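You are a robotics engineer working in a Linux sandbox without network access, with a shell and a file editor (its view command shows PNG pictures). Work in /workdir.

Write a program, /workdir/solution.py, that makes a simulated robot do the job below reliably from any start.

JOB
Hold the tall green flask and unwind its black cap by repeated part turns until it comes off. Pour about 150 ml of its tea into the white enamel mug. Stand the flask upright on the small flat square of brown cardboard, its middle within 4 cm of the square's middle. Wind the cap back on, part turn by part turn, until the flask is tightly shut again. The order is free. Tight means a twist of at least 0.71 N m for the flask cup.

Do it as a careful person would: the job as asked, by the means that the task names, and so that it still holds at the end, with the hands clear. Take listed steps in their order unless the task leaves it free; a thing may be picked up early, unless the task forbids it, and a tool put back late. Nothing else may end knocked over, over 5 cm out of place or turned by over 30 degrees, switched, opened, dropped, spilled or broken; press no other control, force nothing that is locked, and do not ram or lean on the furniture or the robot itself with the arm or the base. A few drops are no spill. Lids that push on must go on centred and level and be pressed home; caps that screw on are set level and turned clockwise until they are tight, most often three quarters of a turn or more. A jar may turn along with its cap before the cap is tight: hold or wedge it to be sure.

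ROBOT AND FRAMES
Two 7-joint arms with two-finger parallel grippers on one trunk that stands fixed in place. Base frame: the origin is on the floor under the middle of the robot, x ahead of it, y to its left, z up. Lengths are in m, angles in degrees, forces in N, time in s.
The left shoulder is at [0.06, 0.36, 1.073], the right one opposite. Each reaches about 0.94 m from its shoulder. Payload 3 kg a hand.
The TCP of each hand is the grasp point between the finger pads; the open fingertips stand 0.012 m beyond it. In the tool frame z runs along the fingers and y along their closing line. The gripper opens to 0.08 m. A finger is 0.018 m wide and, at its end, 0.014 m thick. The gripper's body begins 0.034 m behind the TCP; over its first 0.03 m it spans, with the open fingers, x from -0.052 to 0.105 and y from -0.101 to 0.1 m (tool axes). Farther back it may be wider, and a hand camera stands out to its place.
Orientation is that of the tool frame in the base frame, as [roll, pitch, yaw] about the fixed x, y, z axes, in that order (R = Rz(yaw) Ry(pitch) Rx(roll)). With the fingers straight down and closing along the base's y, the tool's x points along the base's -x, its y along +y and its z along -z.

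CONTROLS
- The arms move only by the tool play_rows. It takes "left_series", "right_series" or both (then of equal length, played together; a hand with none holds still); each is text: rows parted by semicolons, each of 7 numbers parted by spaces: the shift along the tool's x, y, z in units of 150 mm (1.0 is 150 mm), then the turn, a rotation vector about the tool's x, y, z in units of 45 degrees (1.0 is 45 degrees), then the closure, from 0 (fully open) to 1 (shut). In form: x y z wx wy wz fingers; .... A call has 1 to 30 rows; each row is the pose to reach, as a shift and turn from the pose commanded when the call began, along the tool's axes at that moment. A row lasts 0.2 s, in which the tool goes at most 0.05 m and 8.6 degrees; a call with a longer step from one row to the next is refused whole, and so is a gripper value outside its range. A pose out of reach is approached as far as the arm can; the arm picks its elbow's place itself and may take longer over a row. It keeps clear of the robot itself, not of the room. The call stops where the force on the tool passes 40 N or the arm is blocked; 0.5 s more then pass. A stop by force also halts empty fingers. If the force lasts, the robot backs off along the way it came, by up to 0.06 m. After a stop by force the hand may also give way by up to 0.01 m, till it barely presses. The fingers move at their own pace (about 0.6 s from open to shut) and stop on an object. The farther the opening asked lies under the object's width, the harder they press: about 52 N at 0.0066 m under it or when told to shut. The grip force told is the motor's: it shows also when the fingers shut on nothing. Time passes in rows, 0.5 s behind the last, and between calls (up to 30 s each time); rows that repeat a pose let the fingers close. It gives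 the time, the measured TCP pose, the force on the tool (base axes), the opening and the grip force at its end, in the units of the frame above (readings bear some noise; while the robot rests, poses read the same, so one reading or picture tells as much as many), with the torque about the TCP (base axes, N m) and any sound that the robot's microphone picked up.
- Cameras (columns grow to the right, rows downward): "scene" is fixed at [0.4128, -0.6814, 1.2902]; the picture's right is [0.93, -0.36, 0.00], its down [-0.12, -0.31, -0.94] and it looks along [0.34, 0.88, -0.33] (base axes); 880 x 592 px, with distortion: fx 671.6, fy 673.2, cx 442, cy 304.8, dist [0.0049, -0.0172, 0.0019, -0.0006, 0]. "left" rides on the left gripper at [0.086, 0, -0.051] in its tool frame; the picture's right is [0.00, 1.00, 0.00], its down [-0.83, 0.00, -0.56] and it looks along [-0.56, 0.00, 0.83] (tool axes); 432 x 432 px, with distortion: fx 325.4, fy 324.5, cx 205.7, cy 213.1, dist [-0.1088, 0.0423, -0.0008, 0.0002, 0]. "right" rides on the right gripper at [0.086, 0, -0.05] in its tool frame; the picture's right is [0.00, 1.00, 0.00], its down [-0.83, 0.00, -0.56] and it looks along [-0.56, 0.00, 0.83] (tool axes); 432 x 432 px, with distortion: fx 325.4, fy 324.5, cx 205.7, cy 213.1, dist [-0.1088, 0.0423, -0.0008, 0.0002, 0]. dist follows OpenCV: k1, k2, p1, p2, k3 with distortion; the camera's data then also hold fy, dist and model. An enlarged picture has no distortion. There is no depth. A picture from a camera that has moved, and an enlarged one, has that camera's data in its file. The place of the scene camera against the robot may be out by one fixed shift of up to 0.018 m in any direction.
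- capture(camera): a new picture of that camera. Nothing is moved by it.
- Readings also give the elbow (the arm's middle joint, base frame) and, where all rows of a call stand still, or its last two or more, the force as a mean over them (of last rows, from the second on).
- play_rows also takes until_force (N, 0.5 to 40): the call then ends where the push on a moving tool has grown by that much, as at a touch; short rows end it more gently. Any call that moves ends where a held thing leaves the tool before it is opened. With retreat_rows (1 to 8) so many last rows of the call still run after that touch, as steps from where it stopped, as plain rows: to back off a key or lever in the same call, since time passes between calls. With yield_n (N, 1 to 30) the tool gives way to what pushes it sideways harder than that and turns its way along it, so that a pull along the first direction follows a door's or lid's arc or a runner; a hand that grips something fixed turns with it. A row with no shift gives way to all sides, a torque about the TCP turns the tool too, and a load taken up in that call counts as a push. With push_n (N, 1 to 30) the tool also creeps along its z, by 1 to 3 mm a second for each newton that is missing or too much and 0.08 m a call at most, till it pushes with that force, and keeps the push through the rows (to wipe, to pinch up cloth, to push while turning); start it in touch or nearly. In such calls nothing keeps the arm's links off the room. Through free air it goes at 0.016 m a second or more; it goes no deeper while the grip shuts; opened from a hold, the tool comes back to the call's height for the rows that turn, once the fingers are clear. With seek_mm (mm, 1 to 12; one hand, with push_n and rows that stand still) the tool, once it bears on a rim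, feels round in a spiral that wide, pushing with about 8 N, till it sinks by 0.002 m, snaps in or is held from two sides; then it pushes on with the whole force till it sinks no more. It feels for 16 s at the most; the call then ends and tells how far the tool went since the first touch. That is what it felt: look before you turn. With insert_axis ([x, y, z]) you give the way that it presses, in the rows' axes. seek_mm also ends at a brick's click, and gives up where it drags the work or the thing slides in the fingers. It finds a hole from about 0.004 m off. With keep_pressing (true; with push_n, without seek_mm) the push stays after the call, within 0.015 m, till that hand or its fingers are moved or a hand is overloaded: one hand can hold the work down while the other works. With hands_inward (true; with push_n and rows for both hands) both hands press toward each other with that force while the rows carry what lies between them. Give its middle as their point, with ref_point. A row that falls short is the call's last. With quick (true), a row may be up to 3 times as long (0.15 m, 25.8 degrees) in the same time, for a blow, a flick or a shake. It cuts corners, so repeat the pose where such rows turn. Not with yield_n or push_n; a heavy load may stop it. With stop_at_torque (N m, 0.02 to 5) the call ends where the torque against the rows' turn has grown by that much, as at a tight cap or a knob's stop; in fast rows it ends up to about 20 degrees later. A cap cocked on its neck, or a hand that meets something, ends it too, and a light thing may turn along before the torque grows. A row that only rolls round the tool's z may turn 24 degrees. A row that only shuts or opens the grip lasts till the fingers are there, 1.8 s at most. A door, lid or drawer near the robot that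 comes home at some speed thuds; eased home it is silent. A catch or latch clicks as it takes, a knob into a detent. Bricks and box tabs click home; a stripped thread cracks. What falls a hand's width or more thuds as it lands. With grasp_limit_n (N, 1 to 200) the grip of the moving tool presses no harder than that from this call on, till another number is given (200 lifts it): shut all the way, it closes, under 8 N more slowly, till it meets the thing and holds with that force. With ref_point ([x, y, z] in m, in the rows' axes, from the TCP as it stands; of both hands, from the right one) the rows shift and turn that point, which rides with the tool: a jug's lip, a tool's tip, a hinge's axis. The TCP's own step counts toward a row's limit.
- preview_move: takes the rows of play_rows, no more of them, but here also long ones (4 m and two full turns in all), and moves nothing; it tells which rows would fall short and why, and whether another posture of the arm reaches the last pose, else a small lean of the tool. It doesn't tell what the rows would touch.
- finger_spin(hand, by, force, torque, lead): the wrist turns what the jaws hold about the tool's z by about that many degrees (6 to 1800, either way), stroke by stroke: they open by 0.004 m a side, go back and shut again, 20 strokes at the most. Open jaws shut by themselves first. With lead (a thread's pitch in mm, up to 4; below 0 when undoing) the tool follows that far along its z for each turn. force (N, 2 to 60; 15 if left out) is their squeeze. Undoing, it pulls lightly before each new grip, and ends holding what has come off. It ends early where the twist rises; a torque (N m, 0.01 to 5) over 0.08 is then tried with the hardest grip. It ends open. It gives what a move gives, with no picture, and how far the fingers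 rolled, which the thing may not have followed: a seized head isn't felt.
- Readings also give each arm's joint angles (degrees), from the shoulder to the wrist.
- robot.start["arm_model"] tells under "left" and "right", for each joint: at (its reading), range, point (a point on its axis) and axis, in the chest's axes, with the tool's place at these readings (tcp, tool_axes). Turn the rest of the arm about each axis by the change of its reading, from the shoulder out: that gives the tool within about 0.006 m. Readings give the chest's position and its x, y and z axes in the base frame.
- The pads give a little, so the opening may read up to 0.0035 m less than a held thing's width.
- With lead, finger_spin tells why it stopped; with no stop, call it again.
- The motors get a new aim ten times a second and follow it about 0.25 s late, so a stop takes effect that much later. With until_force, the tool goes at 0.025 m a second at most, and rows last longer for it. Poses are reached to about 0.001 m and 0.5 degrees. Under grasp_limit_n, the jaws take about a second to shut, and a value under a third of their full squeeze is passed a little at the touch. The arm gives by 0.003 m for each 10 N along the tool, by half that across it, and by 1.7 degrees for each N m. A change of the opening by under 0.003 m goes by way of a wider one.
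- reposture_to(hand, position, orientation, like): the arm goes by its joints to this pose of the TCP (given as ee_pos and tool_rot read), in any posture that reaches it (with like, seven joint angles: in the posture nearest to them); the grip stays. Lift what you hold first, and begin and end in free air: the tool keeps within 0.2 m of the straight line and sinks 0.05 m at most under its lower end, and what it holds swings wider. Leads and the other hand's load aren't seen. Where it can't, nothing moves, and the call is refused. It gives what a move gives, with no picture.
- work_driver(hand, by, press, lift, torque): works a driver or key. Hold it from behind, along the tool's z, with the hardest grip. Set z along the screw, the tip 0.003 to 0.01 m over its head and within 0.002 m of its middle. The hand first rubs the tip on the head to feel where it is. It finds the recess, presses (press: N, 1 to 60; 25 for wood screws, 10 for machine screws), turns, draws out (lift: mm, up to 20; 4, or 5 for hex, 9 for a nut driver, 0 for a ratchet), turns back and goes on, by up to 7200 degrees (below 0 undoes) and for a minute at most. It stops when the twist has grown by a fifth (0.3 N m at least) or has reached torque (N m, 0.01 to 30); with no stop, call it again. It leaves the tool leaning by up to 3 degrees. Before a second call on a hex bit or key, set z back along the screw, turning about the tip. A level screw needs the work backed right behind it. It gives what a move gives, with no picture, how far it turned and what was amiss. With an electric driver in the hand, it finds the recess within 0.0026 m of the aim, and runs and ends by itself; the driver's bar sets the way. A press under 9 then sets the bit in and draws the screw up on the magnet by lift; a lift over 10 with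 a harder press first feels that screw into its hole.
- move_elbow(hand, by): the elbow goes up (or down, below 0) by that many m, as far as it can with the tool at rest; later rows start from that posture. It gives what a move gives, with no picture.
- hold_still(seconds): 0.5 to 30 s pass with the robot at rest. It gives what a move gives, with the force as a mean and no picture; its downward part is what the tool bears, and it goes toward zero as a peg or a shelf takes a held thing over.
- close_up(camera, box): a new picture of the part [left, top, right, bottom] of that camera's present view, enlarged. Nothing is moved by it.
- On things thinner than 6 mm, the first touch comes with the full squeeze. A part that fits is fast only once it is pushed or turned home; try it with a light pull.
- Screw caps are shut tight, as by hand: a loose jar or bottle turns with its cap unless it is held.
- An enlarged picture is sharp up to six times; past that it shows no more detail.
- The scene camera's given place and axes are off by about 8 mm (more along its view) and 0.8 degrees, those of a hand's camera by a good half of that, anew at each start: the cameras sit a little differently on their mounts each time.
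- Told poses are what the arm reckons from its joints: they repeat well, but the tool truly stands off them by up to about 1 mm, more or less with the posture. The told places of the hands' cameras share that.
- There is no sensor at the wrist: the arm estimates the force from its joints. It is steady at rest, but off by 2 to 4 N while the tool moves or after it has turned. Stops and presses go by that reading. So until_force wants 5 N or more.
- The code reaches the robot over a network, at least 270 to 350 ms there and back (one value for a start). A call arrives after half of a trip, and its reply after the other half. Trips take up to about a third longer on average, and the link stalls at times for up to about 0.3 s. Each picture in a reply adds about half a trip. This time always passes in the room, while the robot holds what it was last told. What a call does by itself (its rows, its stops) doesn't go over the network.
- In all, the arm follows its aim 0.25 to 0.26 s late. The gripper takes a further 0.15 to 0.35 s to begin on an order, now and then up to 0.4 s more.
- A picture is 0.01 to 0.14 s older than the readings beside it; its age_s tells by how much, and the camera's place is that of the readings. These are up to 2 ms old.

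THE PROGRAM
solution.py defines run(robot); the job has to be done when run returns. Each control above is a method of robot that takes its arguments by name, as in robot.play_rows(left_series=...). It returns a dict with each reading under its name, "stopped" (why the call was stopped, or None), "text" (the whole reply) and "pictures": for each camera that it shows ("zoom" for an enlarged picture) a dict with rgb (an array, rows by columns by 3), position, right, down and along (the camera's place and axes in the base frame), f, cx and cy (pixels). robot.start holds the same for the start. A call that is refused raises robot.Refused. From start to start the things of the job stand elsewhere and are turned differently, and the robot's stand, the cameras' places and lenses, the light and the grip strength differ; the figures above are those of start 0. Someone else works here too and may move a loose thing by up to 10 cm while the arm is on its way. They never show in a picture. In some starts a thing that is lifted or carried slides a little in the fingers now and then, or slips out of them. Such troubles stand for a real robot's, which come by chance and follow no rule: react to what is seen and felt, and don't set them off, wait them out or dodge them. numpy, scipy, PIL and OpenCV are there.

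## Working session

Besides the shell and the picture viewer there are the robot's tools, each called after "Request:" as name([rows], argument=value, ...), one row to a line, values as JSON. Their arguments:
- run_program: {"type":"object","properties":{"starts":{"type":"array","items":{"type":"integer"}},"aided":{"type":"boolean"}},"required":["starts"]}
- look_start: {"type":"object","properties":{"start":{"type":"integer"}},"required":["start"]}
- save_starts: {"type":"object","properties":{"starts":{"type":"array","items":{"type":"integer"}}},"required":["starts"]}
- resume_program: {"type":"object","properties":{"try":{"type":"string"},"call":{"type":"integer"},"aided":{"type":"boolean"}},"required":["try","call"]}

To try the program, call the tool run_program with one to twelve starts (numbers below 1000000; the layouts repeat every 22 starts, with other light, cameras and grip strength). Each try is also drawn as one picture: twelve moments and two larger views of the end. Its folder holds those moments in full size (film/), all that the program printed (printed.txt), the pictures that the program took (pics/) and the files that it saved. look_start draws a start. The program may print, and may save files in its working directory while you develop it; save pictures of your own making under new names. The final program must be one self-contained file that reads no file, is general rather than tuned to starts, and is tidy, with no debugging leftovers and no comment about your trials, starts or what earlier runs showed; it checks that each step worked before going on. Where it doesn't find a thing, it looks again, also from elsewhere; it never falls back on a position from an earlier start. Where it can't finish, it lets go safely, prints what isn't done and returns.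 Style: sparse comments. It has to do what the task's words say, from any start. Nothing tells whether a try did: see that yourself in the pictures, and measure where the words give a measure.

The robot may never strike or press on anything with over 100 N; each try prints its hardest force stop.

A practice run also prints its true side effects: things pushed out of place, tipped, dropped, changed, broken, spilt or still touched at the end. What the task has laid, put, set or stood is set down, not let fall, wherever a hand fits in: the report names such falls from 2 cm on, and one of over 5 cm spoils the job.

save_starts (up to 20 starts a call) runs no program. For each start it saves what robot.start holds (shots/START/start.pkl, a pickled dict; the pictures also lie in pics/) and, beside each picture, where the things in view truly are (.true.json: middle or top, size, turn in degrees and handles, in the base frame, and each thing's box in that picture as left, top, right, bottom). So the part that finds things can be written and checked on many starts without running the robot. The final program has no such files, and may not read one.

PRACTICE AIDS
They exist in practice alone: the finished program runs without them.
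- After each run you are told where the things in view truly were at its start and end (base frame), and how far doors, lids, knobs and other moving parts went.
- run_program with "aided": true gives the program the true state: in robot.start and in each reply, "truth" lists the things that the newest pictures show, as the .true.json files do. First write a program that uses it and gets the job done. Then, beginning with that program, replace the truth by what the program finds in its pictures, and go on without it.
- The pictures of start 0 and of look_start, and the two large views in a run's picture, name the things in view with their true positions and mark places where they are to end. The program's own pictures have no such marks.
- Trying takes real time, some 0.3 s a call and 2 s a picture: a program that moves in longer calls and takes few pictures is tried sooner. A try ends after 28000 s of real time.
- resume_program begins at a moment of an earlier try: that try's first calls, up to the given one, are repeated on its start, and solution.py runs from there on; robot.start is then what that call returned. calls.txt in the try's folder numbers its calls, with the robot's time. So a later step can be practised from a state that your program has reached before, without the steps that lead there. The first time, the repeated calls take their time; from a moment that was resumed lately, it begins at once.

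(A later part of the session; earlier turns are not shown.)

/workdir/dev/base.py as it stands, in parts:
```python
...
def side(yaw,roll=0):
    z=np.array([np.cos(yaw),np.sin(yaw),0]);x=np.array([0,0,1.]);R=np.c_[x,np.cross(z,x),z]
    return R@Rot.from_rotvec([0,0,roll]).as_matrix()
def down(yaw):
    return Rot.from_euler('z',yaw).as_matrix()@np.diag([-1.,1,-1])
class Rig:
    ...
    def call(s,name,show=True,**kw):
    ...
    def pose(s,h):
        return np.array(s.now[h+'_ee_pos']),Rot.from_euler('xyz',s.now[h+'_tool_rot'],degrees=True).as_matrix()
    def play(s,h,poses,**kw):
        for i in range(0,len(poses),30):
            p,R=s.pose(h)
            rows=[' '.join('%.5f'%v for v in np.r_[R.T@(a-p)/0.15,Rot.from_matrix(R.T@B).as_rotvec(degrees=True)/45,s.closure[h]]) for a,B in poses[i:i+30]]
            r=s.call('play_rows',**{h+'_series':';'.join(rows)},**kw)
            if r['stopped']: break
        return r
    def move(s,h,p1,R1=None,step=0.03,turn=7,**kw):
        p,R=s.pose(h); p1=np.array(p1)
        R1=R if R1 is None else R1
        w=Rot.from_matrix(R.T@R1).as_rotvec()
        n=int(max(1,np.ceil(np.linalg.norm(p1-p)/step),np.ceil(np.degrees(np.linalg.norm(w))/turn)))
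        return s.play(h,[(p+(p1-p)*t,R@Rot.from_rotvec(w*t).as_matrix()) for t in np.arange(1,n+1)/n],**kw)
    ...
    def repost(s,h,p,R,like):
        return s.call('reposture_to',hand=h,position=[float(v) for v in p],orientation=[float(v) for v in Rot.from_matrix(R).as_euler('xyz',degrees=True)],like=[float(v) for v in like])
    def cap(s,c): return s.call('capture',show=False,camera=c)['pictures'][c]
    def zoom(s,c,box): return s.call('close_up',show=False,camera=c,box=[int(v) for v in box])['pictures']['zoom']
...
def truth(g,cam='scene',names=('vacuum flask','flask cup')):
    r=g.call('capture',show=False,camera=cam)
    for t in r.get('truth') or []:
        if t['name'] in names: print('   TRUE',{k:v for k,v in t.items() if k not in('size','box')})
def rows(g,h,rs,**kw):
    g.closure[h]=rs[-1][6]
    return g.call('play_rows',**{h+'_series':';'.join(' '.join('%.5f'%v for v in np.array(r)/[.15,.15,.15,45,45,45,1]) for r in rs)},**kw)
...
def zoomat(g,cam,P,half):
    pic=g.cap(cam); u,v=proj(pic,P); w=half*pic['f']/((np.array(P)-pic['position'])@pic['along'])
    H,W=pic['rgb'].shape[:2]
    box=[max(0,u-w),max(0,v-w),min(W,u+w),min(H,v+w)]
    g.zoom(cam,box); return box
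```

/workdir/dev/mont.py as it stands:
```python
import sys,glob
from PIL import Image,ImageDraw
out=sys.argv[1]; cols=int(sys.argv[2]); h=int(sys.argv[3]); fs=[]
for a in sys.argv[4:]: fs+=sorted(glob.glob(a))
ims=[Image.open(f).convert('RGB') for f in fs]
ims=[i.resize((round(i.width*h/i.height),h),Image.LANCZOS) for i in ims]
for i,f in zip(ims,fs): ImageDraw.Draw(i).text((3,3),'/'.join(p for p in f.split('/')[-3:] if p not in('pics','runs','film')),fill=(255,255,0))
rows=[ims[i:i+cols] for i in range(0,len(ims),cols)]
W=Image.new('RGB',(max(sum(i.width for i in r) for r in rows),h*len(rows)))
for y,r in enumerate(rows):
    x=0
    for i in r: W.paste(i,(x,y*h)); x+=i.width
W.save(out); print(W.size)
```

```bash
cd /workdir; cat > dev/pr.sh <<'E'
grep -v "TEXT [a-z]* joints allow a turn about the tool's z of: [^|]*$" /workdir/runs/$1/printed.txt | grep -v "play_rows {} stopped None \[\]" | cut -c1-${2:-260}
E
bash dev/pr.sh 006_start1 | head -22; R=runs/006_start1/pics; ls $R | grep png | tr '\n' ' '; python3 dev/mont.py pics/a.png 5 360 $(ls $R/*.png | tail -13)
```

```text
   l 90.4 [0.6325, -0.1146, 1.1394] [-179.8, 0.0, 104.9] F [-2.7, -1.9, 0.2] T [0.0, -0.66, -0.24] gap 0.0731 53.3 [27.2, 45.2, 26.9, 44.0, -18.6, 93.8, -29.4]
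   l 95.1 [0.5728, -0.1485, 1.1981] [-180.0, -15.0, 30.2] F [-0.7, -0.8, 1.8] T [-0.21, -0.47, -0.19] gap 0.0731 53.4 [31.8, 36.7, 31.3, 52.1, -33.2, 94.0, -94.8]
   l 97.8 [0.6175, -0.1381, 1.1798] [179.0, -10.1, 37.8] F [-3.4, -3.8, 3.2] T [0.05, -0.73, -0.19] gap 0.0731 52.8 [37.3, 51.4, 25.8, 26.5, -30.8, 102.3, -95.8]
   TEXT left hand out of reach, approached as far as the arm can: row 2 (row 2: the arm is stretched; short by 0.008 m and 1.0 degrees) | left joints allow a turn about the tool's z of: [110.0, -220.0]
   r 100.3 [0.6308, -0.119, 0.9682] [147.6, -89.9, 97.5] F [-0.7, 0.1, -6.7] T [0.05, -0.11, -0.1] gap 0.0729 52.9 [-5.1, 21.7, 14.5, 128.5, 117.5, 69.7, 23.8]
>> hold_still {'seconds': 1} stopped None []
   l 102.2 [0.6177, -0.138, 1.1805] [178.9, -10.1, 37.8] F [-3.3, -4.0, 3.0] T [0.01, -0.69, -0.14] gap 0.0731 53.2 [37.2, 51.4, 25.9, 26.5, -30.8, 102.3, -95.8]
   r 102.2 [0.631, -0.119, 0.9685] [138.4, -89.9, 106.7] F [-0.6, -0.1, -6.6] T [0.01, -0.16, -0.08] gap 0.0729 52.8 [-5.1, 21.7, 14.5, 128.4, 117.5, 69.7, 23.8]
   r 104.0 [0.6599, -0.0391, 0.9703] [-58.4, -89.8, -66.8] F [-0.3, -0.3, -6.3] T [-0.13, -0.08, -0.13] gap 0.0729 52.9 [1.9, 25.8, 19.3, 121.4, 137.8, 58.4, 15.7]
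   r 106.3 [0.7383, -0.089, 0.9623] [-90.3, -60.2, -34.9] F [-2.3, -0.2, -6.7] T [-0.12, -0.21, -0.1] gap 0.0729 53.1 [-3.7, 34.6, 19.2, 108.4, 126.8, 56.0, 52.0]
   r 108.2 [0.7193, -0.0754, 0.939] [-89.8, -40.1, -35.0] F [-1.9, -1.3, -5.4] T [-0.36, -0.22, -0.05] gap 0.0729 52.8 [-5.6, 36.4, 22.4, 110.6, 128.3, 56.7, 67.3]
   TRUE {'name': 'vacuum flask', 'centre': [0.708, -0.061, 0.925], 'yaw': 175.0, 'tilt': 50, 'foot_top_z': [0.806, 1.044]}
   TRUE {'name': 'flask cup', 'centre': [0.62, -0.137, 1.171], 'yaw': -131.0, 'tilt': 10, 'foot_top_z': [1.13, 1.212]}
   r 110.7 [0.7164, -0.0729, 0.931] [-90.3, -34.8, -34.7] F [-1.7, -1.6, -4.1] T [-0.38, -0.23, -0.12] gap 0.0729 53.0 [-6.0, 37.3, 23.2, 110.6, 128.4, 56.4, 71.7]
>> hold_still {'seconds': 1} stopped None []
   l 112.5 [0.6178, -0.138, 1.1805] [178.9, -10.1, 37.8] F [-4.4, -2.2, 3.9] T [-0.23, -0.87, -0.24] gap 0.0731 53.1 [37.2, 51.3, 25.8, 26.6, -30.8, 102.3, -95.8]
   r 112.5 [0.7165, -0.073, 0.9312] [-90.3, -34.8, -34.7] F [-1.9, -1.7, -4.0] T [-0.42, -0.23, -0.08] gap 0.0729 52.8 [-6.0, 37.2, 23.2, 110.6, 128.3, 56.4, 71.7]
   r 114.9 [0.7135, -0.0719, 0.922] [-89.9, -30.3, -35.0] F [-1.8, -2.6, -4.5] T [-0.41, -0.26, 0.02] gap 0.0729 52.6 [-6.6, 38.5, 23.7, 110.7, 128.5, 57.1, 74.7]
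>> hold_still {'seconds': 1} stopped None []
   l 116.8 [0.6178, -0.138, 1.1805] [178.9, -10.1, 37.8] F [-3.1, -1.9, 3.4] T [-0.24, -0.67, -0.18] gap 0.0731 53.0 [37.2, 51.3, 25.8, 26.6, -30.8, 102.3, -95.8]
   r 116.8 [0.7137, -0.072, 0.9218] [-89.8, -29.8, -35.0] F [-1.8, -2.3, -4.1] T [-0.4, -0.14, 0.08] gap 0.0729 52.6 [-6.7, 38.5, 23.8, 110.7, 128.5, 57.1, 75.1]
   r 119.2 [0.7122, -0.0707, 0.9192] [-90.3, -25.4, -35.2] F [-2.1, -2.1, -5.6] T [-0.41, -0.37, 0.02] gap 0.0729 52.2 [-7.1, 38.7, 24.6, 110.9, 129.1, 56.3, 78.8]
067_scene.png 069_scene.png 070_zoom.png 071_right.png 073_left.png 074_zoom.png 077_left.png 078_zoom.png 086_scene.png 089_zoom.png 093_zoom.png 097_zoom.png 100_zoom.png 101_scene.png (2155, 1080)
```

View /workdir/pics/a.png

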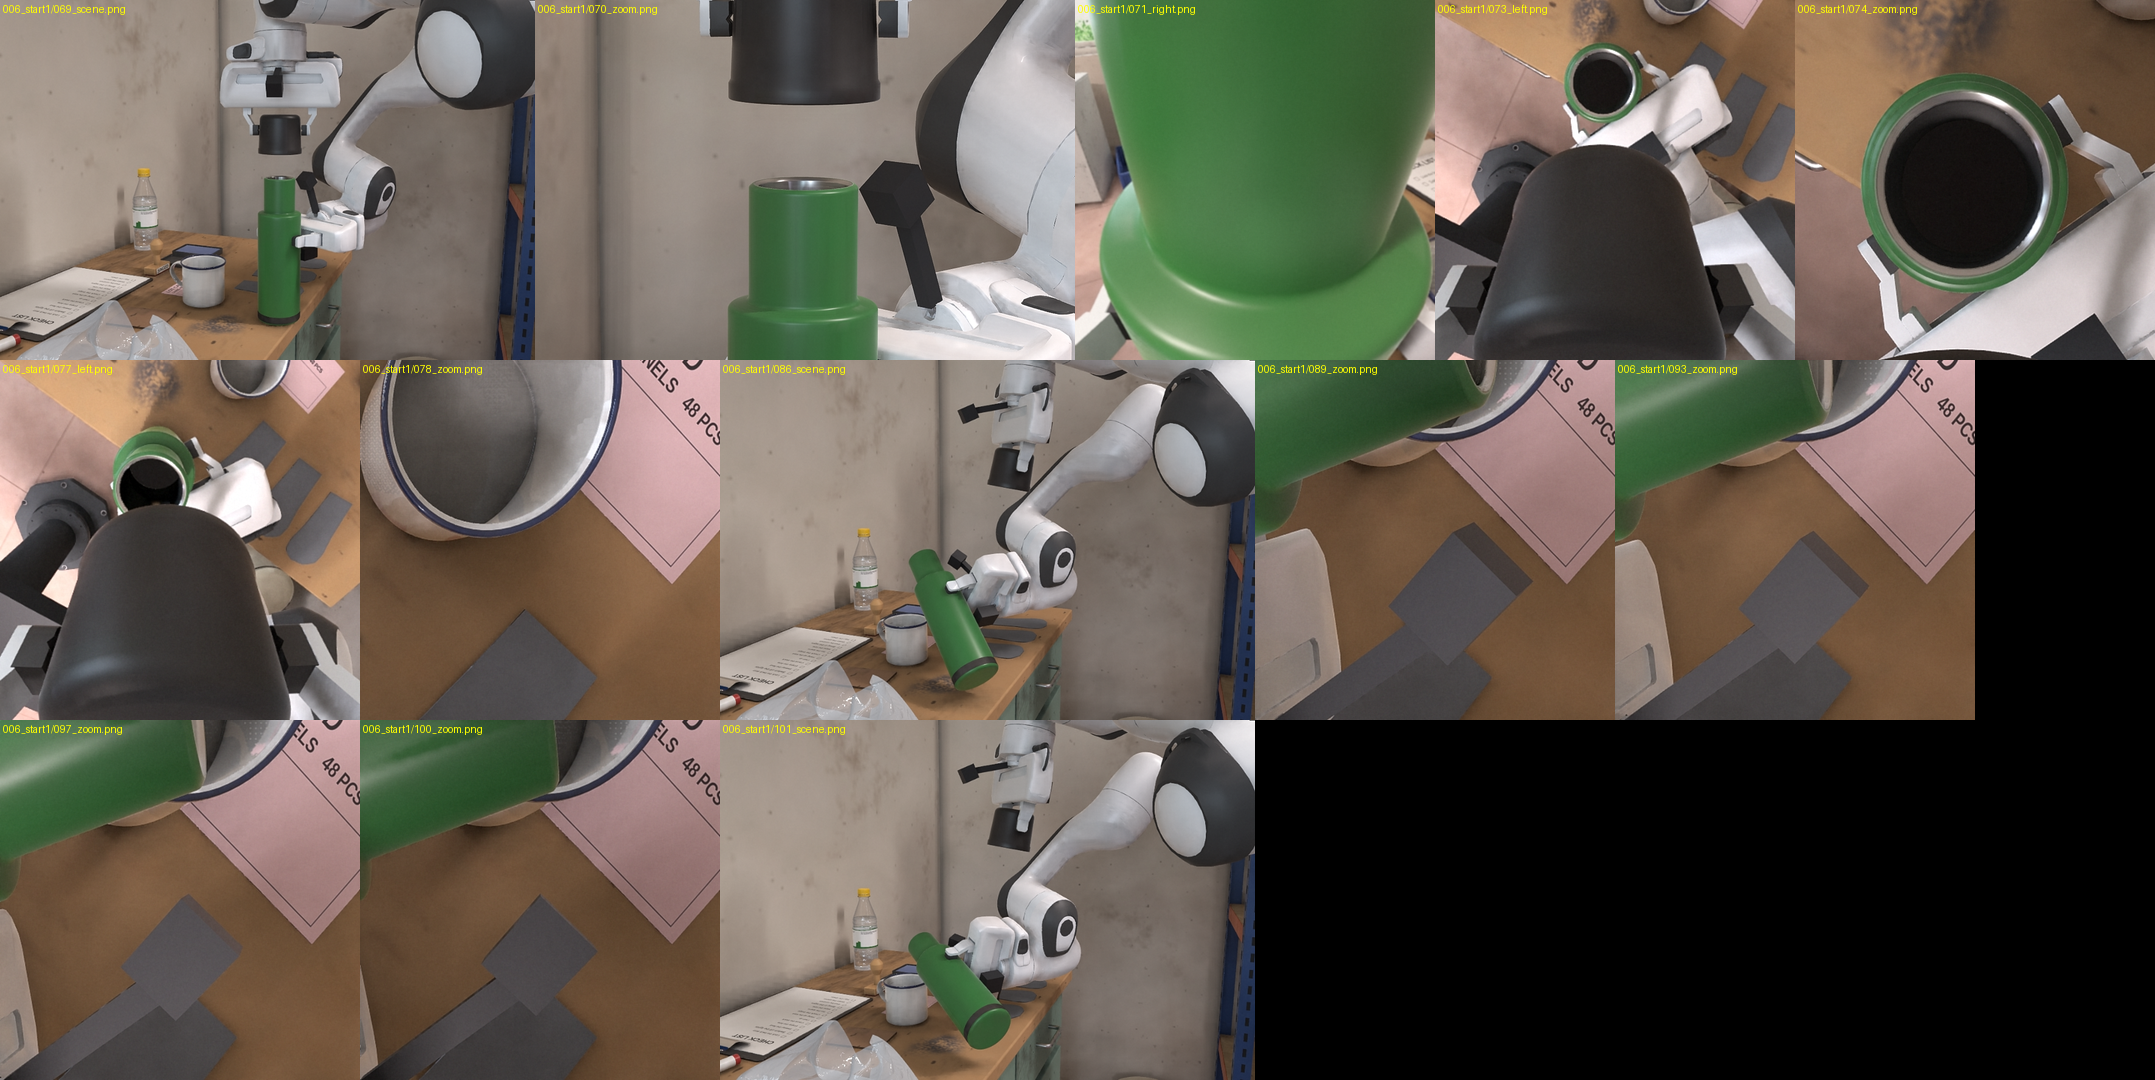

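```bash
cd /workdir/dev && cat >> base.py <<'E'
SH={'left':np.array([0.06,0.36,1.073]),'right':np.array([0.06,-0.36,1.073])}
def unit(v): return v/np.linalg.norm(v)
def stretch(h,p,R):
    r=p-0.207*R[:,2]-SH[h]; a=r@R[:,2]
    return np.hypot(np.linalg.norm(r-a*R[:,2])-0.088,a)
def heading(xy):
    d=np.array(xy[:2])-SH['right'][:2]
    return np.arctan2(d[1],d[0])+np.radians(np.interp(np.linalg.norm(d),[0.39,0.52,0.85,0.92],[62,36,33,24]))
def hull_points(h=0.15):
    a=np.linspace(0,2*np.pi,24,endpoint=False)
    P=[[z-h,r*np.cos(t),0.005+r*np.sin(t)] for z,r in [(z,0.038) for z in np.linspace(0,0.197,20)]+[(z,0.028) for z in np.linspace(0.2,0.253,7)] for t in a]
    P+=[[x,y,z] for x in np.linspace(-0.022,0.022,5) for y in np.linspace(0,0.103,12) for z in(-0.034,-0.05)]
    P+=[[x,0.103,-0.09] for x in(-0.032,0.032)]+[[x,0.066,z] for x in(-0.011,0.011) for z in(-0.03,-0.015,0)]
    return np.array(P)
HP=hull_points()
def pour_pose(M,psi,th):
    R=side(psi,th); S=side(psi)
    p=np.array([M[0],M[1],0])-0.122*S[:,1]-0.005*S[:,2]
    W=HP@R.T+p
    r=np.linalg.norm(W[:,:2]-M[:2],axis=1)
    floor=np.interp(r,[0.052,0.075],[0.893,0.812])
    return p+Z*(floor-W[:,2]).max(),R
def aim(cam,target,xdir,off):
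    v=unit(np.array(target)-cam); x=unit(xdir-(xdir@v)*v)
    R=np.c_[x,np.cross(v,x),v]@Rot.from_euler('y',off,degrees=True).as_matrix()
    return cam-R@[0.086,0,-0.051],R
E
cat > e4.py <<'E'
def run(robot):
    g=Rig(robot)
    M=np.array([0.813,-0.135,0.86])
    psi=np.radians(55)
    b=psi+np.radians(35); el=np.radians(52)
    cam=M+0.36*np.array([np.cos(b)*np.cos(el),np.sin(b)*np.cos(el),np.sin(el)])
    p,R=aim(cam,M,Z,13); print(stretch('left',p,R))
    g.move('left',p,R,step=0.045)
    box=zoomat(g,'left',M,0.07)
    g.move('right',g.pose('right')[0]+0.015*Z,step=0.01)
    p,R=pour_pose(M,psi,0)
    g.move('right',p,R,step=0.03)
    g.play('right',[pour_pose(M,psi,np.radians(a)) for a in range(5,61,5)])
    prev=60
    for a in [66,70,72,74,76,78,80,82,84]:
        g.play('right',[pour_pose(M,psi,np.radians(b)) for b in list(np.linspace(prev,a,4)[1:])+[a]*4]); prev=a
        g.zoom('left',box)
    zoomat(g,'scene',M+[0,0,0.03],0.12)
    truth(g,names=('vacuum flask','enamel mug'))
E
cat base.py e4.py > ../solution.py; cd ..; python3 -c "
from solution import *
for a in range(0,100,5): print(a,pour_pose(np.array([0.813,-0.135,0.86]),np.radians(55),np.radians(a))[0][2].round(3),end='; ')
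"; sed -n 49,53p runs/006_start1/calls.txt
```

```text
0 0.962; 5 0.965; 10 0.966; 15 0.967; 20 0.966; 25 0.964; 30 0.961; 35 0.957; 40 0.951; 45 0.95; 50 0.947; 55 0.938; 60 0.927; 65 0.919; 70 0.92; 75 0.92; 80 0.919; 85 0.917; 90 0.921; 95 0.93; 49 87.6 s play_rows
50 88.0 s capture
51 90.4 s play_rows
52 90.8 s capture
53 91.4 s close_up
```

Request:
resume_program(try="006_start1", call=51, aided=true)

```text
start 1: the program ran to its end; ended at 126 s after 27 calls; force stops 0; side effects: flask tipped; flask is still touched; flask/cap is still touched; picture: runs/007_start1/film.png
truly, at the start (base frame, m): vacuum flask middle [0.633, -0.114, 0.926], turned 175.0 degrees; enamel mug middle [0.813, -0.135, 0.841], turned 0.0 degrees; cardboard scrap middle [0.858, -0.018, 0.802], turned 8.0 degrees; flask cup middle [0.633, -0.114, 1.032], turned 175.0 degrees
truly, at the end (base frame, m): vacuum flask middle [0.695, -0.052, 0.916], turned -141.0 degrees; enamel mug middle [0.813, -0.135, 0.841], turned 0.0 degrees; cardboard scrap middle [0.858, -0.018, 0.802], turned 8.0 degrees; flask cup middle [0.643, -0.1, 1.124], turned -54.0 degrees; grey tongue panel middle [0.699, -0.24, 0.801], its own corners [[0.77, -0.266, 0.801], [0.77, -0.214, 0.801], [0.641, -0.206, 0.801], [0.641, -0.274, 0.801]], 100% lying open; lot card middle [0.86, -0.2, 0.8], turned -90.0 degrees; open plastic bag middle [0.777, 0.167, 0.824]; middle top drawer middle [0.784, 0.04, 0.664], slid to 0.0 (shut 0.0, open 0.33); grey tongue panel middle [0.7, -0.335, 0.801], its own corners [[0.772, -0.354, 0.801], [0.767, -0.302, 0.801], [0.638, -0.308, 0.801], [0.645, -0.375, 0.801]], 100% lying open; rubber stamp middle [0.98, -0.245, 0.839], turned -90.0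 degrees; grey tongue panel middle [0.7, -0.43, 0.801], its own corners [[0.774, -0.441, 0.801], [0.763, -0.39, 0.801], [0.635, -0.41, 0.801], [0.649, -0.475, 0.801]], 100% lying open; clipboard middle [1.07, -0.04, 0.809], turned 0.0 degrees; right top drawer middle [0.785, -0.38, 0.664], slid to 0.0 (shut 0.0, open 0.33); marker pen middle [1.0, 0.2, 0.809], turned 80.0 degrees; ink pad middle [0.96, -0.36, 0.808], turned 0.0 degrees
truly, parts that move: middle top drawer slides from 0 (shut) to 330 (open) mm: 0 at the start, 0 to 0 on the way, 0 at the end; right top drawer slides from 0 (shut) to 330 (open) mm: 0 at the start, 0 to 0 on the way, 0 at the end
 80.2]
   TEXT right joints allow a turn about the tool's z of: [40.0, -320.0]
>> play_rows {} stopped None []
   r 104.4 [0.7101, -0.0691, 0.9195] [-90.0, -20.0, -35.0] F [-2.4, -1.4, -5.5] T [-0.34, -0.3, -0.16] gap 0.0729 52.1 [-7.8, 38.8, 25.5, 111.1, 128.6, 56.4, 84.0]
   TEXT right joints allow a turn about the tool's z of: [70.0, -330.0]
>> play_rows {} stopped None []
   r 107.2 [0.7103, -0.0693, 0.9198] [-90.0, -17.9, -35.0] F [-3.1, -0.9, -6.1] T [-0.22, -0.26, -0.11] gap 0.0729 52.3 [-8.1, 38.9, 25.8, 111.0, 128.5, 56.2, 85.9]
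   TEXT right joints allow a turn about the tool's z of: [70.0, -310.0]
>> play_rows {} stopped None []
   r 109.9 [0.7104, -0.0693, 0.9198] [-90.0, -15.9, -35.0] F [-2.9, -1.1, -5.5] T [-0.29, -0.17, -0.09] gap 0.0729 52.8 [-8.4, 39.0, 26.1, 111.0, 128.4, 56.1, 87.9]
   TEXT right joints allow a turn about the tool's z of: [70.0, -310.0]
>> play_rows {} stopped None []
   r 112.7 [0.7103, -0.0688, 0.9195] [-90.0, -14.1, -35.0] F [-2.5, -1.3, -5.5] T [-0.24, -0.21, -0.13] gap 0.0729 52.8 [-8.6, 39.1, 26.4, 110.9, 128.4, 56.0, 89.5]
   TEXT right joints allow a turn about the tool's z of: [30.0, -330.0]
>> play_rows {} stopped None []
   r 115.5 [0.7093, -0.069, 0.9195] [-90.0, -12.3, -35.0] F [-2.1, -2.0, -5.3] T [-0.32, -0.2, -0.05] gap 0.0729 52.8 [-8.9, 39.2, 26.7, 111.1, 128.3, 55.9, 91.2]
   TEXT right joints allow a turn about the tool's z of: [30.0, -330.0]
>> play_rows {} stopped None []
   r 118.3 [0.7107, -0.069, 0.9187] [-89.9, -9.6, -35.0] F [-1.9, -2.1, -5.7] T [-0.21, -0.27, -0.05] gap 0.0729 52.2 [-9.2, 39.5, 27.0, 110.8, 128.0, 55.7, 93.8]
   TEXT right joints allow a turn about the tool's z of: [60.0, -340.0]
>> play_rows {} stopped None []
   r 121.1 [0.7102, -0.0693, 0.9187] [-90.0, -8.3, -35.0] F [-1.7, -0.9, -5.3] T [-0.22, -0.26, -0.18] gap 0.0729 52.9 [-9.4, 39.5, 27.2, 110.9, 128.0, 55.6, 95.0]
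   TEXT right joints allow a turn about the tool's z of: [60.0, -320.0]
>> play_rows {} stopped None []
   r 123.9 [0.7104, -0.0697, 0.9179] [-90.0, -5.8, -35.0] F [-2.9, -1.1, -4.7] T [-0.3, -0.21, -0.24] gap 0.0729 52.8 [-9.8, 39.8, 27.6, 110.8, 127.9, 55.6, 97.3]
   TEXT right joints allow a turn about the tool's z of: [60.0, -320.0]
   TRUE {'name': 'vacuum flask', 'centre': [0.695, -0.052, 0.916], 'yaw': -141.0, 'tilt': 84, 'foot_top_z': [0.854, 0.977]}
   TRUE {'name': 'enamel mug', 'centre': [0.813, -0.135, 0.841], 'yaw': 0.0, 'tilt': 1, 'foot_top_z': [0.8, 0.881], 'handles': [[0.869, -0.135, 0.852]]}
```

```bash
cd /workdir; bash dev/pr.sh 007_start1 | head -5; R=runs/007_start1/pics; python3 dev/mont.py pics/a.png 4 380 $(ls $R/*.png | tail -14 | grep -v scene)
```

```text
0.6781862701194717
   l 91.7 [0.6443, -0.0985, 1.1338] [-175.5, -1.1, 114.7] F [-0.9, -3.7, 0.1] T [0.3, -0.42, -0.18] gap 0.0731 53.2 [30.3, 54.6, 24.1, 26.1, -16.0, 103.9, -23.6]
   TEXT left hand out of reach, approached as far as the arm can: row 2 (row 2: the arm is stretched; short by 0.006 m and 3.0 degrees) | left joints allow a turn about the tool's z of: [180.0, -150.0]
   r 94.1 [0.6315, -0.1185, 0.9643] [-165.9, -89.6, 51.0] F [-0.7, 1.0, -7.6] T [-0.06, -0.26, -0.04] gap 0.0729 52.5 [-5.0, 22.2, 14.4, 128.2, 117.4, 69.5, 23.8]
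   r 95.9 [0.7094, -0.0694, 0.9619] [-13.9, -89.5, -111.4] F [-1.1, 0.2, -6.5] T [-0.05, -0.1, -0.08] gap 0.0729 52.9 [0.4, 31.4, 16.7, 113.6, 131.8, 58.5, 19.7]
(1710, 1140)
```

View /workdir/pics/a.png

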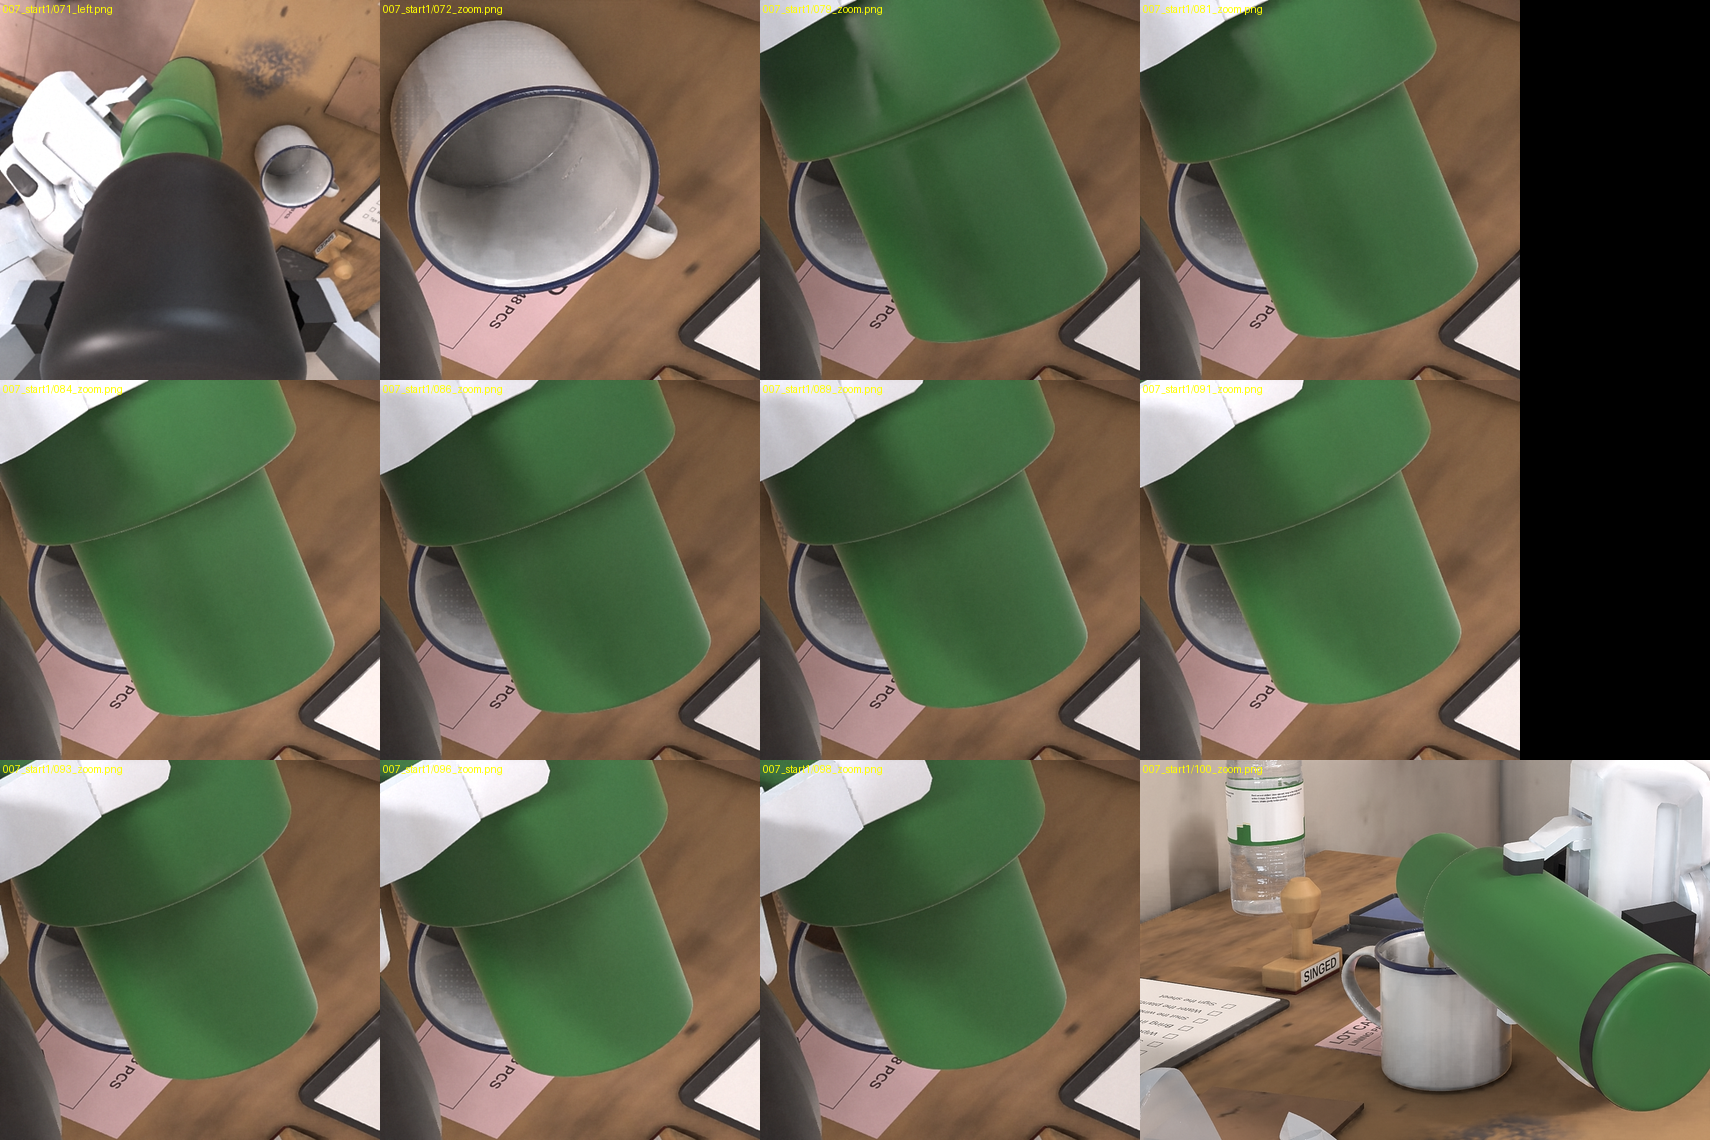

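```bash
cd /workdir/dev && cat > e5.py <<'E'
def run(robot):
    g=Rig(robot)
    M=np.array([0.813,-0.135,0.86])
    hp,hR=g.pose('right'); lp,lR=g.pose('left'); lq=g.now['left_joint angles']
    psi=np.radians(55)
    b=psi+np.radians(30); el=np.radians(50)
    cam=M+0.36*np.array([np.cos(b)*np.cos(el),np.sin(b)*np.cos(el),np.sin(el)])
    p,R=aim(cam,M,Z,13); print(stretch('left',p,R))
    g.move('left',lp+[0,0.12,0.01],step=0.045)
    g.repost('left',p,R,g.now['left_joint angles'])
    box=zoomat(g,'left',M,0.07)
    g.move('right',g.pose('right')[0]+0.015*Z,step=0.01)
    p,R=pour_pose(M,psi,0)
    g.move('right',p,R,step=0.03)
    g.play('right',[pour_pose(M,psi,np.radians(a)) for a in range(8,81,8)])
    prev=80
    for a,n in [(84,5),(85.5,6),(87,7)]:
        g.play('right',[pour_pose(M,psi,np.radians(b)) for b in list(np.linspace(prev,a,3)[1:])]); prev=a
        for i in range(n):
            r=g.call('close_up',show=False,camera='left',box=[int(v) for v in box]); print(r.get('time'),r['text'][:100])
    g.play('right',[pour_pose(M,psi,np.radians(a)) for a in range(80,-1,-8)])
    g.zoom('left',box)
    g.move('right',hp+0.012*Z,hR)
    g.move('right',hp-0.004*Z,hR,until_force=8)
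    g.move('right',hp,hR)
    g.cap('right')
    g.repost('left',lp+[0,0.1,0.01],lR,lq)
    g.move('left',[0.633,-0.114,1.115],down(np.radians(-75)),step=0.045)
    g.cap('left')
    g.move('left',[0.633,-0.114,1.040],step=0.01,until_force=8)
    truth(g)
    for i in range(8):
        r=rows(g,'left',[[0,0,0,0,0,a*20,1] for a in range(1,5)],push_n=5,stop_at_torque=0.4)
        truth(g,names=('flask cup',))
        if r['stopped']: break
        rows(g,'left',[[0,0,0,0,0,0,0]]+[[0,0,0,0,0,-a*20,0] for a in range(1,5)]+[[0,0,0,0,0,-80,1]])
    truth(g)
E
cat base.py e5.py > ../solution.py
```

```text
(no output)
```

Request:
resume_program(try="006_start1", call=51, aided=true)

```text
start 1: the program crashed; ended at 92 s after 2 calls; force stops 0; side effects: flask is still touched; flask/cap is still touched; picture: runs/008_start1/film.png
truly, at the start (base frame, m): vacuum flask middle [0.633, -0.114, 0.926], turned 175.0 degrees; enamel mug middle [0.813, -0.135, 0.841], turned 0.0 degrees; cardboard scrap middle [0.858, -0.018, 0.802], turned 8.0 degrees; flask cup middle [0.633, -0.114, 1.032], turned 175.0 degrees
truly, at the end (base frame, m): vacuum flask middle [0.633, -0.114, 0.926], turned 175.0 degrees; enamel mug middle [0.813, -0.135, 0.841], turned 0.0 degrees; cardboard scrap middle [0.858, -0.018, 0.802], turned 8.0 degrees; flask cup middle [0.632, 0.006, 1.14], turned -64.0 degrees; grey tongue panel middle [0.699, -0.24, 0.801], its own corners [[0.77, -0.266, 0.801], [0.77, -0.214, 0.801], [0.641, -0.206, 0.801], [0.641, -0.274, 0.801]], 100% lying open; grey tongue panel middle [0.7, -0.335, 0.801], its own corners [[0.772, -0.354, 0.801], [0.767, -0.302, 0.801], [0.638, -0.308, 0.801], [0.645, -0.375, 0.801]], 100% lying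 open; lot card middle [0.86, -0.2, 0.8], turned -90.0 degrees; open plastic bag middle [0.777, 0.167, 0.824]; grey tongue panel middle [0.7, -0.43, 0.801], its own corners [[0.774, -0.441, 0.801], [0.763, -0.39, 0.801], [0.635, -0.41, 0.801], [0.649, -0.475, 0.801]], 100% lying open; middle top drawer middle [0.784, 0.04, 0.664], slid to 0.0 (shut 0.0, open 0.33); rubber stamp middle [0.98, -0.245, 0.839], turned -90.0 degrees; right top drawer middle [0.785, -0.38, 0.664], slid to 0.0 (shut 0.0, open 0.33); ink pad middle [0.96, -0.36, 0.808], turned 0.0 degrees
truly, parts that move: middle top drawer slides from 0 (shut) to 330 (open) mm: 0 at the start, 0 to 0 on the way, 0 at the end; right top drawer slides from 0 (shut) to 330 (open) mm: 0 at the start, 0 to 0 on the way, 0 at the end
0.7104915989489115
>> play_rows {} stopped None []
   l 91.9 [0.6317, 0.0059, 1.1496] [-179.8, 0.1, 104.9] F [-2.4, -3.5, 0.6] T [0.25, -0.63, -0.15] gap 0.0731 53.3 [7.8, 24.2, 31.2, 77.5, -12.2, 81.8, -36.6]
   TEXT left joints allow a turn about the tool's z of: [180.0, -160.0]
Traceback (most recent call last):
  File "solution.py", line 129, in run
    g.repost('left',p,R,g.now['left_joint angles'])
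    ~~~~~~~~^^^^^^^^^^^^^^^^^^^^^^^^^^^^^^^^^^^^^^^
  File "solution.py", line 66, in repost
    return s.call('reposture_to',hand=h,position=[float(v) for v in p],orientation=[float(v) for v in Rot.from_matrix(R).as_euler('xyz',degrees=True)],like=[float(v) for v in like])
           ~~~~~~^^^^^^^^^^^^^^^^^^^^^^^^^^^^^^^^^^^^^^^^^^^^^^^^^^^^^^^^^^^^^^^^^^^^^^^^^^^^^^^^^^^^^^^^^^^^^^^^^^^^^^^^^^^^^^^^^^^^^^^^^^^^^^^^^^^^^^^^^^^^^^^^^^^^^^^^^^^^^^^^^^^^
  File "solution.py", line 38, in call
    r=getattr(s.robot,name)(**kw); s.now.update(r)
Refused: it found no way there; nothing moved
```

```bash
cd /workdir/dev && sed -i 's/p,R=aim(cam,M,Z,13)/p,R=aim(cam,M,np.array([1,0.3,0]),13)/' e5.py && cat base.py e5.py > ../solution.py; cd ..; python3 -c "
from solution import *
M=np.array([0.813,-0.135,0.86]);b=np.radians(85);el=np.radians(50)
cam=M+0.36*np.array([np.cos(b)*np.cos(el),np.sin(b)*np.cos(el),np.sin(el)])
p,R=aim(cam,M,np.array([1,0.3,0]),13);print(p,R,stretch('left',p,R))
"
```

```text
[0.759  0.0413 1.0964] [[ 0.9601  0.2266  0.1641]
 [ 0.2796 -0.7554 -0.5926]
 [-0.0103  0.6149 -0.7886]] 0.6305891667614344
```

Request:
resume_program(try="006_start1", call=51, aided=true)

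```text
start 1: the program ran to its end; ended at 184 s after 64 calls; force stops 1, the hardest at 45 N; side effects: flask is still touched; picture: runs/009_start1/film.png
truly, at the start (base frame, m): vacuum flask middle [0.633, -0.114, 0.926], turned 175.0 degrees; enamel mug middle [0.813, -0.135, 0.841], turned 0.0 degrees; cardboard scrap middle [0.858, -0.018, 0.802], turned 8.0 degrees; flask cup middle [0.633, -0.114, 1.032], turned 175.0 degrees
truly, at the end (base frame, m): vacuum flask middle [0.627, -0.125, 0.928], turned 168.0 degrees; enamel mug middle [0.813, -0.135, 0.841], turned 0.0 degrees; cardboard scrap middle [0.858, -0.018, 0.802], turned 8.0 degrees; grey tongue panel middle [0.699, -0.24, 0.801], its own corners [[0.77, -0.266, 0.801], [0.77, -0.214, 0.801], [0.641, -0.206, 0.801], [0.641, -0.274, 0.801]], 100% lying open; grey tongue panel middle [0.7, -0.335, 0.801], its own corners [[0.772, -0.354, 0.801], [0.767, -0.302, 0.801], [0.638, -0.308, 0.801], [0.645, -0.375, 0.801]], 100% lying open; flask cup middle [0.783, 0.065, 0.833], turned -148.0 degrees; lot card middle [0.86, -0.2, 0.8], turned -90.0 degrees; grey tongue panel middle [0.7, -0.43, 0.801], its own corners [[0.774, -0.441, 0.801], [0.763, -0.39, 0.801], [0.635, -0.41, 0.801], [0.649, -0.475, 0.801]], 100% lying open; open plastic bag middle [0.778, 0.166, 0.821]; middle top drawer middle [0.784, 0.04, 0.664], slid to 0.0 (shut 0.0, open 0.33); rubber stamp middle [0.98, -0.245, 0.839], turned -90.0 degrees; right top drawer middle [0.785, -0.38, 0.664], slid to 0.0 (shut 0.0, open 0.33); ink pad middle [0.96, -0.36, 0.808], turned 0.0 degrees
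truly, parts that move: middle top drawer slides from 0 (shut) to 330 (open) mm: 0 at the start, 0 to 0 on the way, 0 at the end; right top drawer slides from 0 (shut) to 330 (open) mm: 0 at the start, 0 to 0 on the way, 0 at the end
 N
>> play_rows {'push_n': 5, 'stop_at_torque': 0.4} stopped None []
   l 166.2 [0.6336, -0.1125, 1.071] [-179.8, 0.1, 24.3] F [-0.2, -2.1, 4.8] T [0.17, -0.11, -0.04] gap 0.0 41.1 [19.8, 43.2, 33.6, 60.6, -22.4, 82.2, -106.8]
   TEXT left joints allow a turn about the tool's z of: [110.0, -240.0] | stops so far: 1, the hardest at 45 N
   TRUE {'name': 'flask cup', 'centre': [0.783, 0.065, 0.833], 'yaw': -148.0, 'tilt': 1, 'foot_top_z': [0.8, 0.867]}
>> play_rows {} stopped None []
   l 170.7 [0.6336, -0.1117, 1.0703] [-179.6, 0.0, 105.0] F [-3.2, -0.5, 3.1] T [0.2, -0.15, -0.08] gap 0.0 40.7 [26.4, 40.6, 21.3, 61.2, -13.5, 80.6, -29.8]
   TEXT left joints allow a turn about the tool's z of: [190.0, -160.0] | stops so far: 1, the hardest at 45 N
>> play_rows {'push_n': 5, 'stop_at_torque': 0.4} stopped None []
   l 172.5 [0.6331, -0.1129, 1.0702] [-179.5, 0.1, 24.3] F [-1.8, -2.4, 4.0] T [0.25, -0.19, -0.25] gap 0.0 41.2 [20.6, 43.2, 32.4, 60.2, -21.8, 82.5, -107.1]
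   TEXT left joints allow a turn about the tool's z of: [110.0, -240.0] | stops so far: 1, the hardest at 45 N
   TRUE {'name': 'flask cup', 'centre': [0.783, 0.065, 0.833], 'yaw': -148.0, 'tilt': 1, 'foot_top_z': [0.8, 0.867]}
>> play_rows {} stopped None []
   l 176.7 [0.6334, -0.1127, 1.0701] [-179.6, 0.0, 105.0] F [-0.2, -2.5, 1.0] T [0.37, 0.02, -0.09] gap 0.0 40.2 [27.2, 40.6, 20.2, 61.0, -12.9, 80.6, -30.0]
   TEXT left joints allow a turn about the tool's z of: [190.0, -160.0] | stops so far: 1, the hardest at 45 N
>> play_rows {'push_n': 5, 'stop_at_torque': 0.4} stopped None []
   l 178.5 [0.6335, -0.1121, 1.0699] [-179.8, 0.2, 24.4] F [-1.3, -3.1, 9.5] T [0.37, 0.06, -0.09] gap 0.0 40.6 [20.8, 42.8, 31.6, 60.7, -21.0, 81.9, -107.3]
   TEXT left joints allow a turn about the tool's z of: [110.0, -240.0] | stops so far: 1, the hardest at 45 N
   TRUE {'name': 'flask cup', 'centre': [0.783, 0.065, 0.833], 'yaw': -148.0, 'tilt': 1, 'foot_top_z': [0.8, 0.867]}
>> play_rows {} stopped None []
   l 182.9 [0.634, -0.1123, 1.0685] [-179.6, -0.1, 104.8] F [1.7, 0.1, 2.9] T [0.26, 0.12, -0.07] gap 0.0 37.9 [27.7, 40.5, 19.4, 61.2, -12.4, 80.5, -30.5]
   TEXT left joints allow a turn about the tool's z of: [190.0, -160.0] | stops so far: 1, the hardest at 45 N
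   TRUE {'name': 'vacuum flask', 'centre': [0.627, -0.125, 0.928], 'yaw': 168.0, 'tilt': 4, 'foot_top_z': [0.799, 1.058]}
   TRUE {'name': 'flask cup', 'centre': [0.783, 0.065, 0.833], 'yaw': -148.0, 'tilt': 1, 'foot_top_z': [0.8, 0.867]}
```

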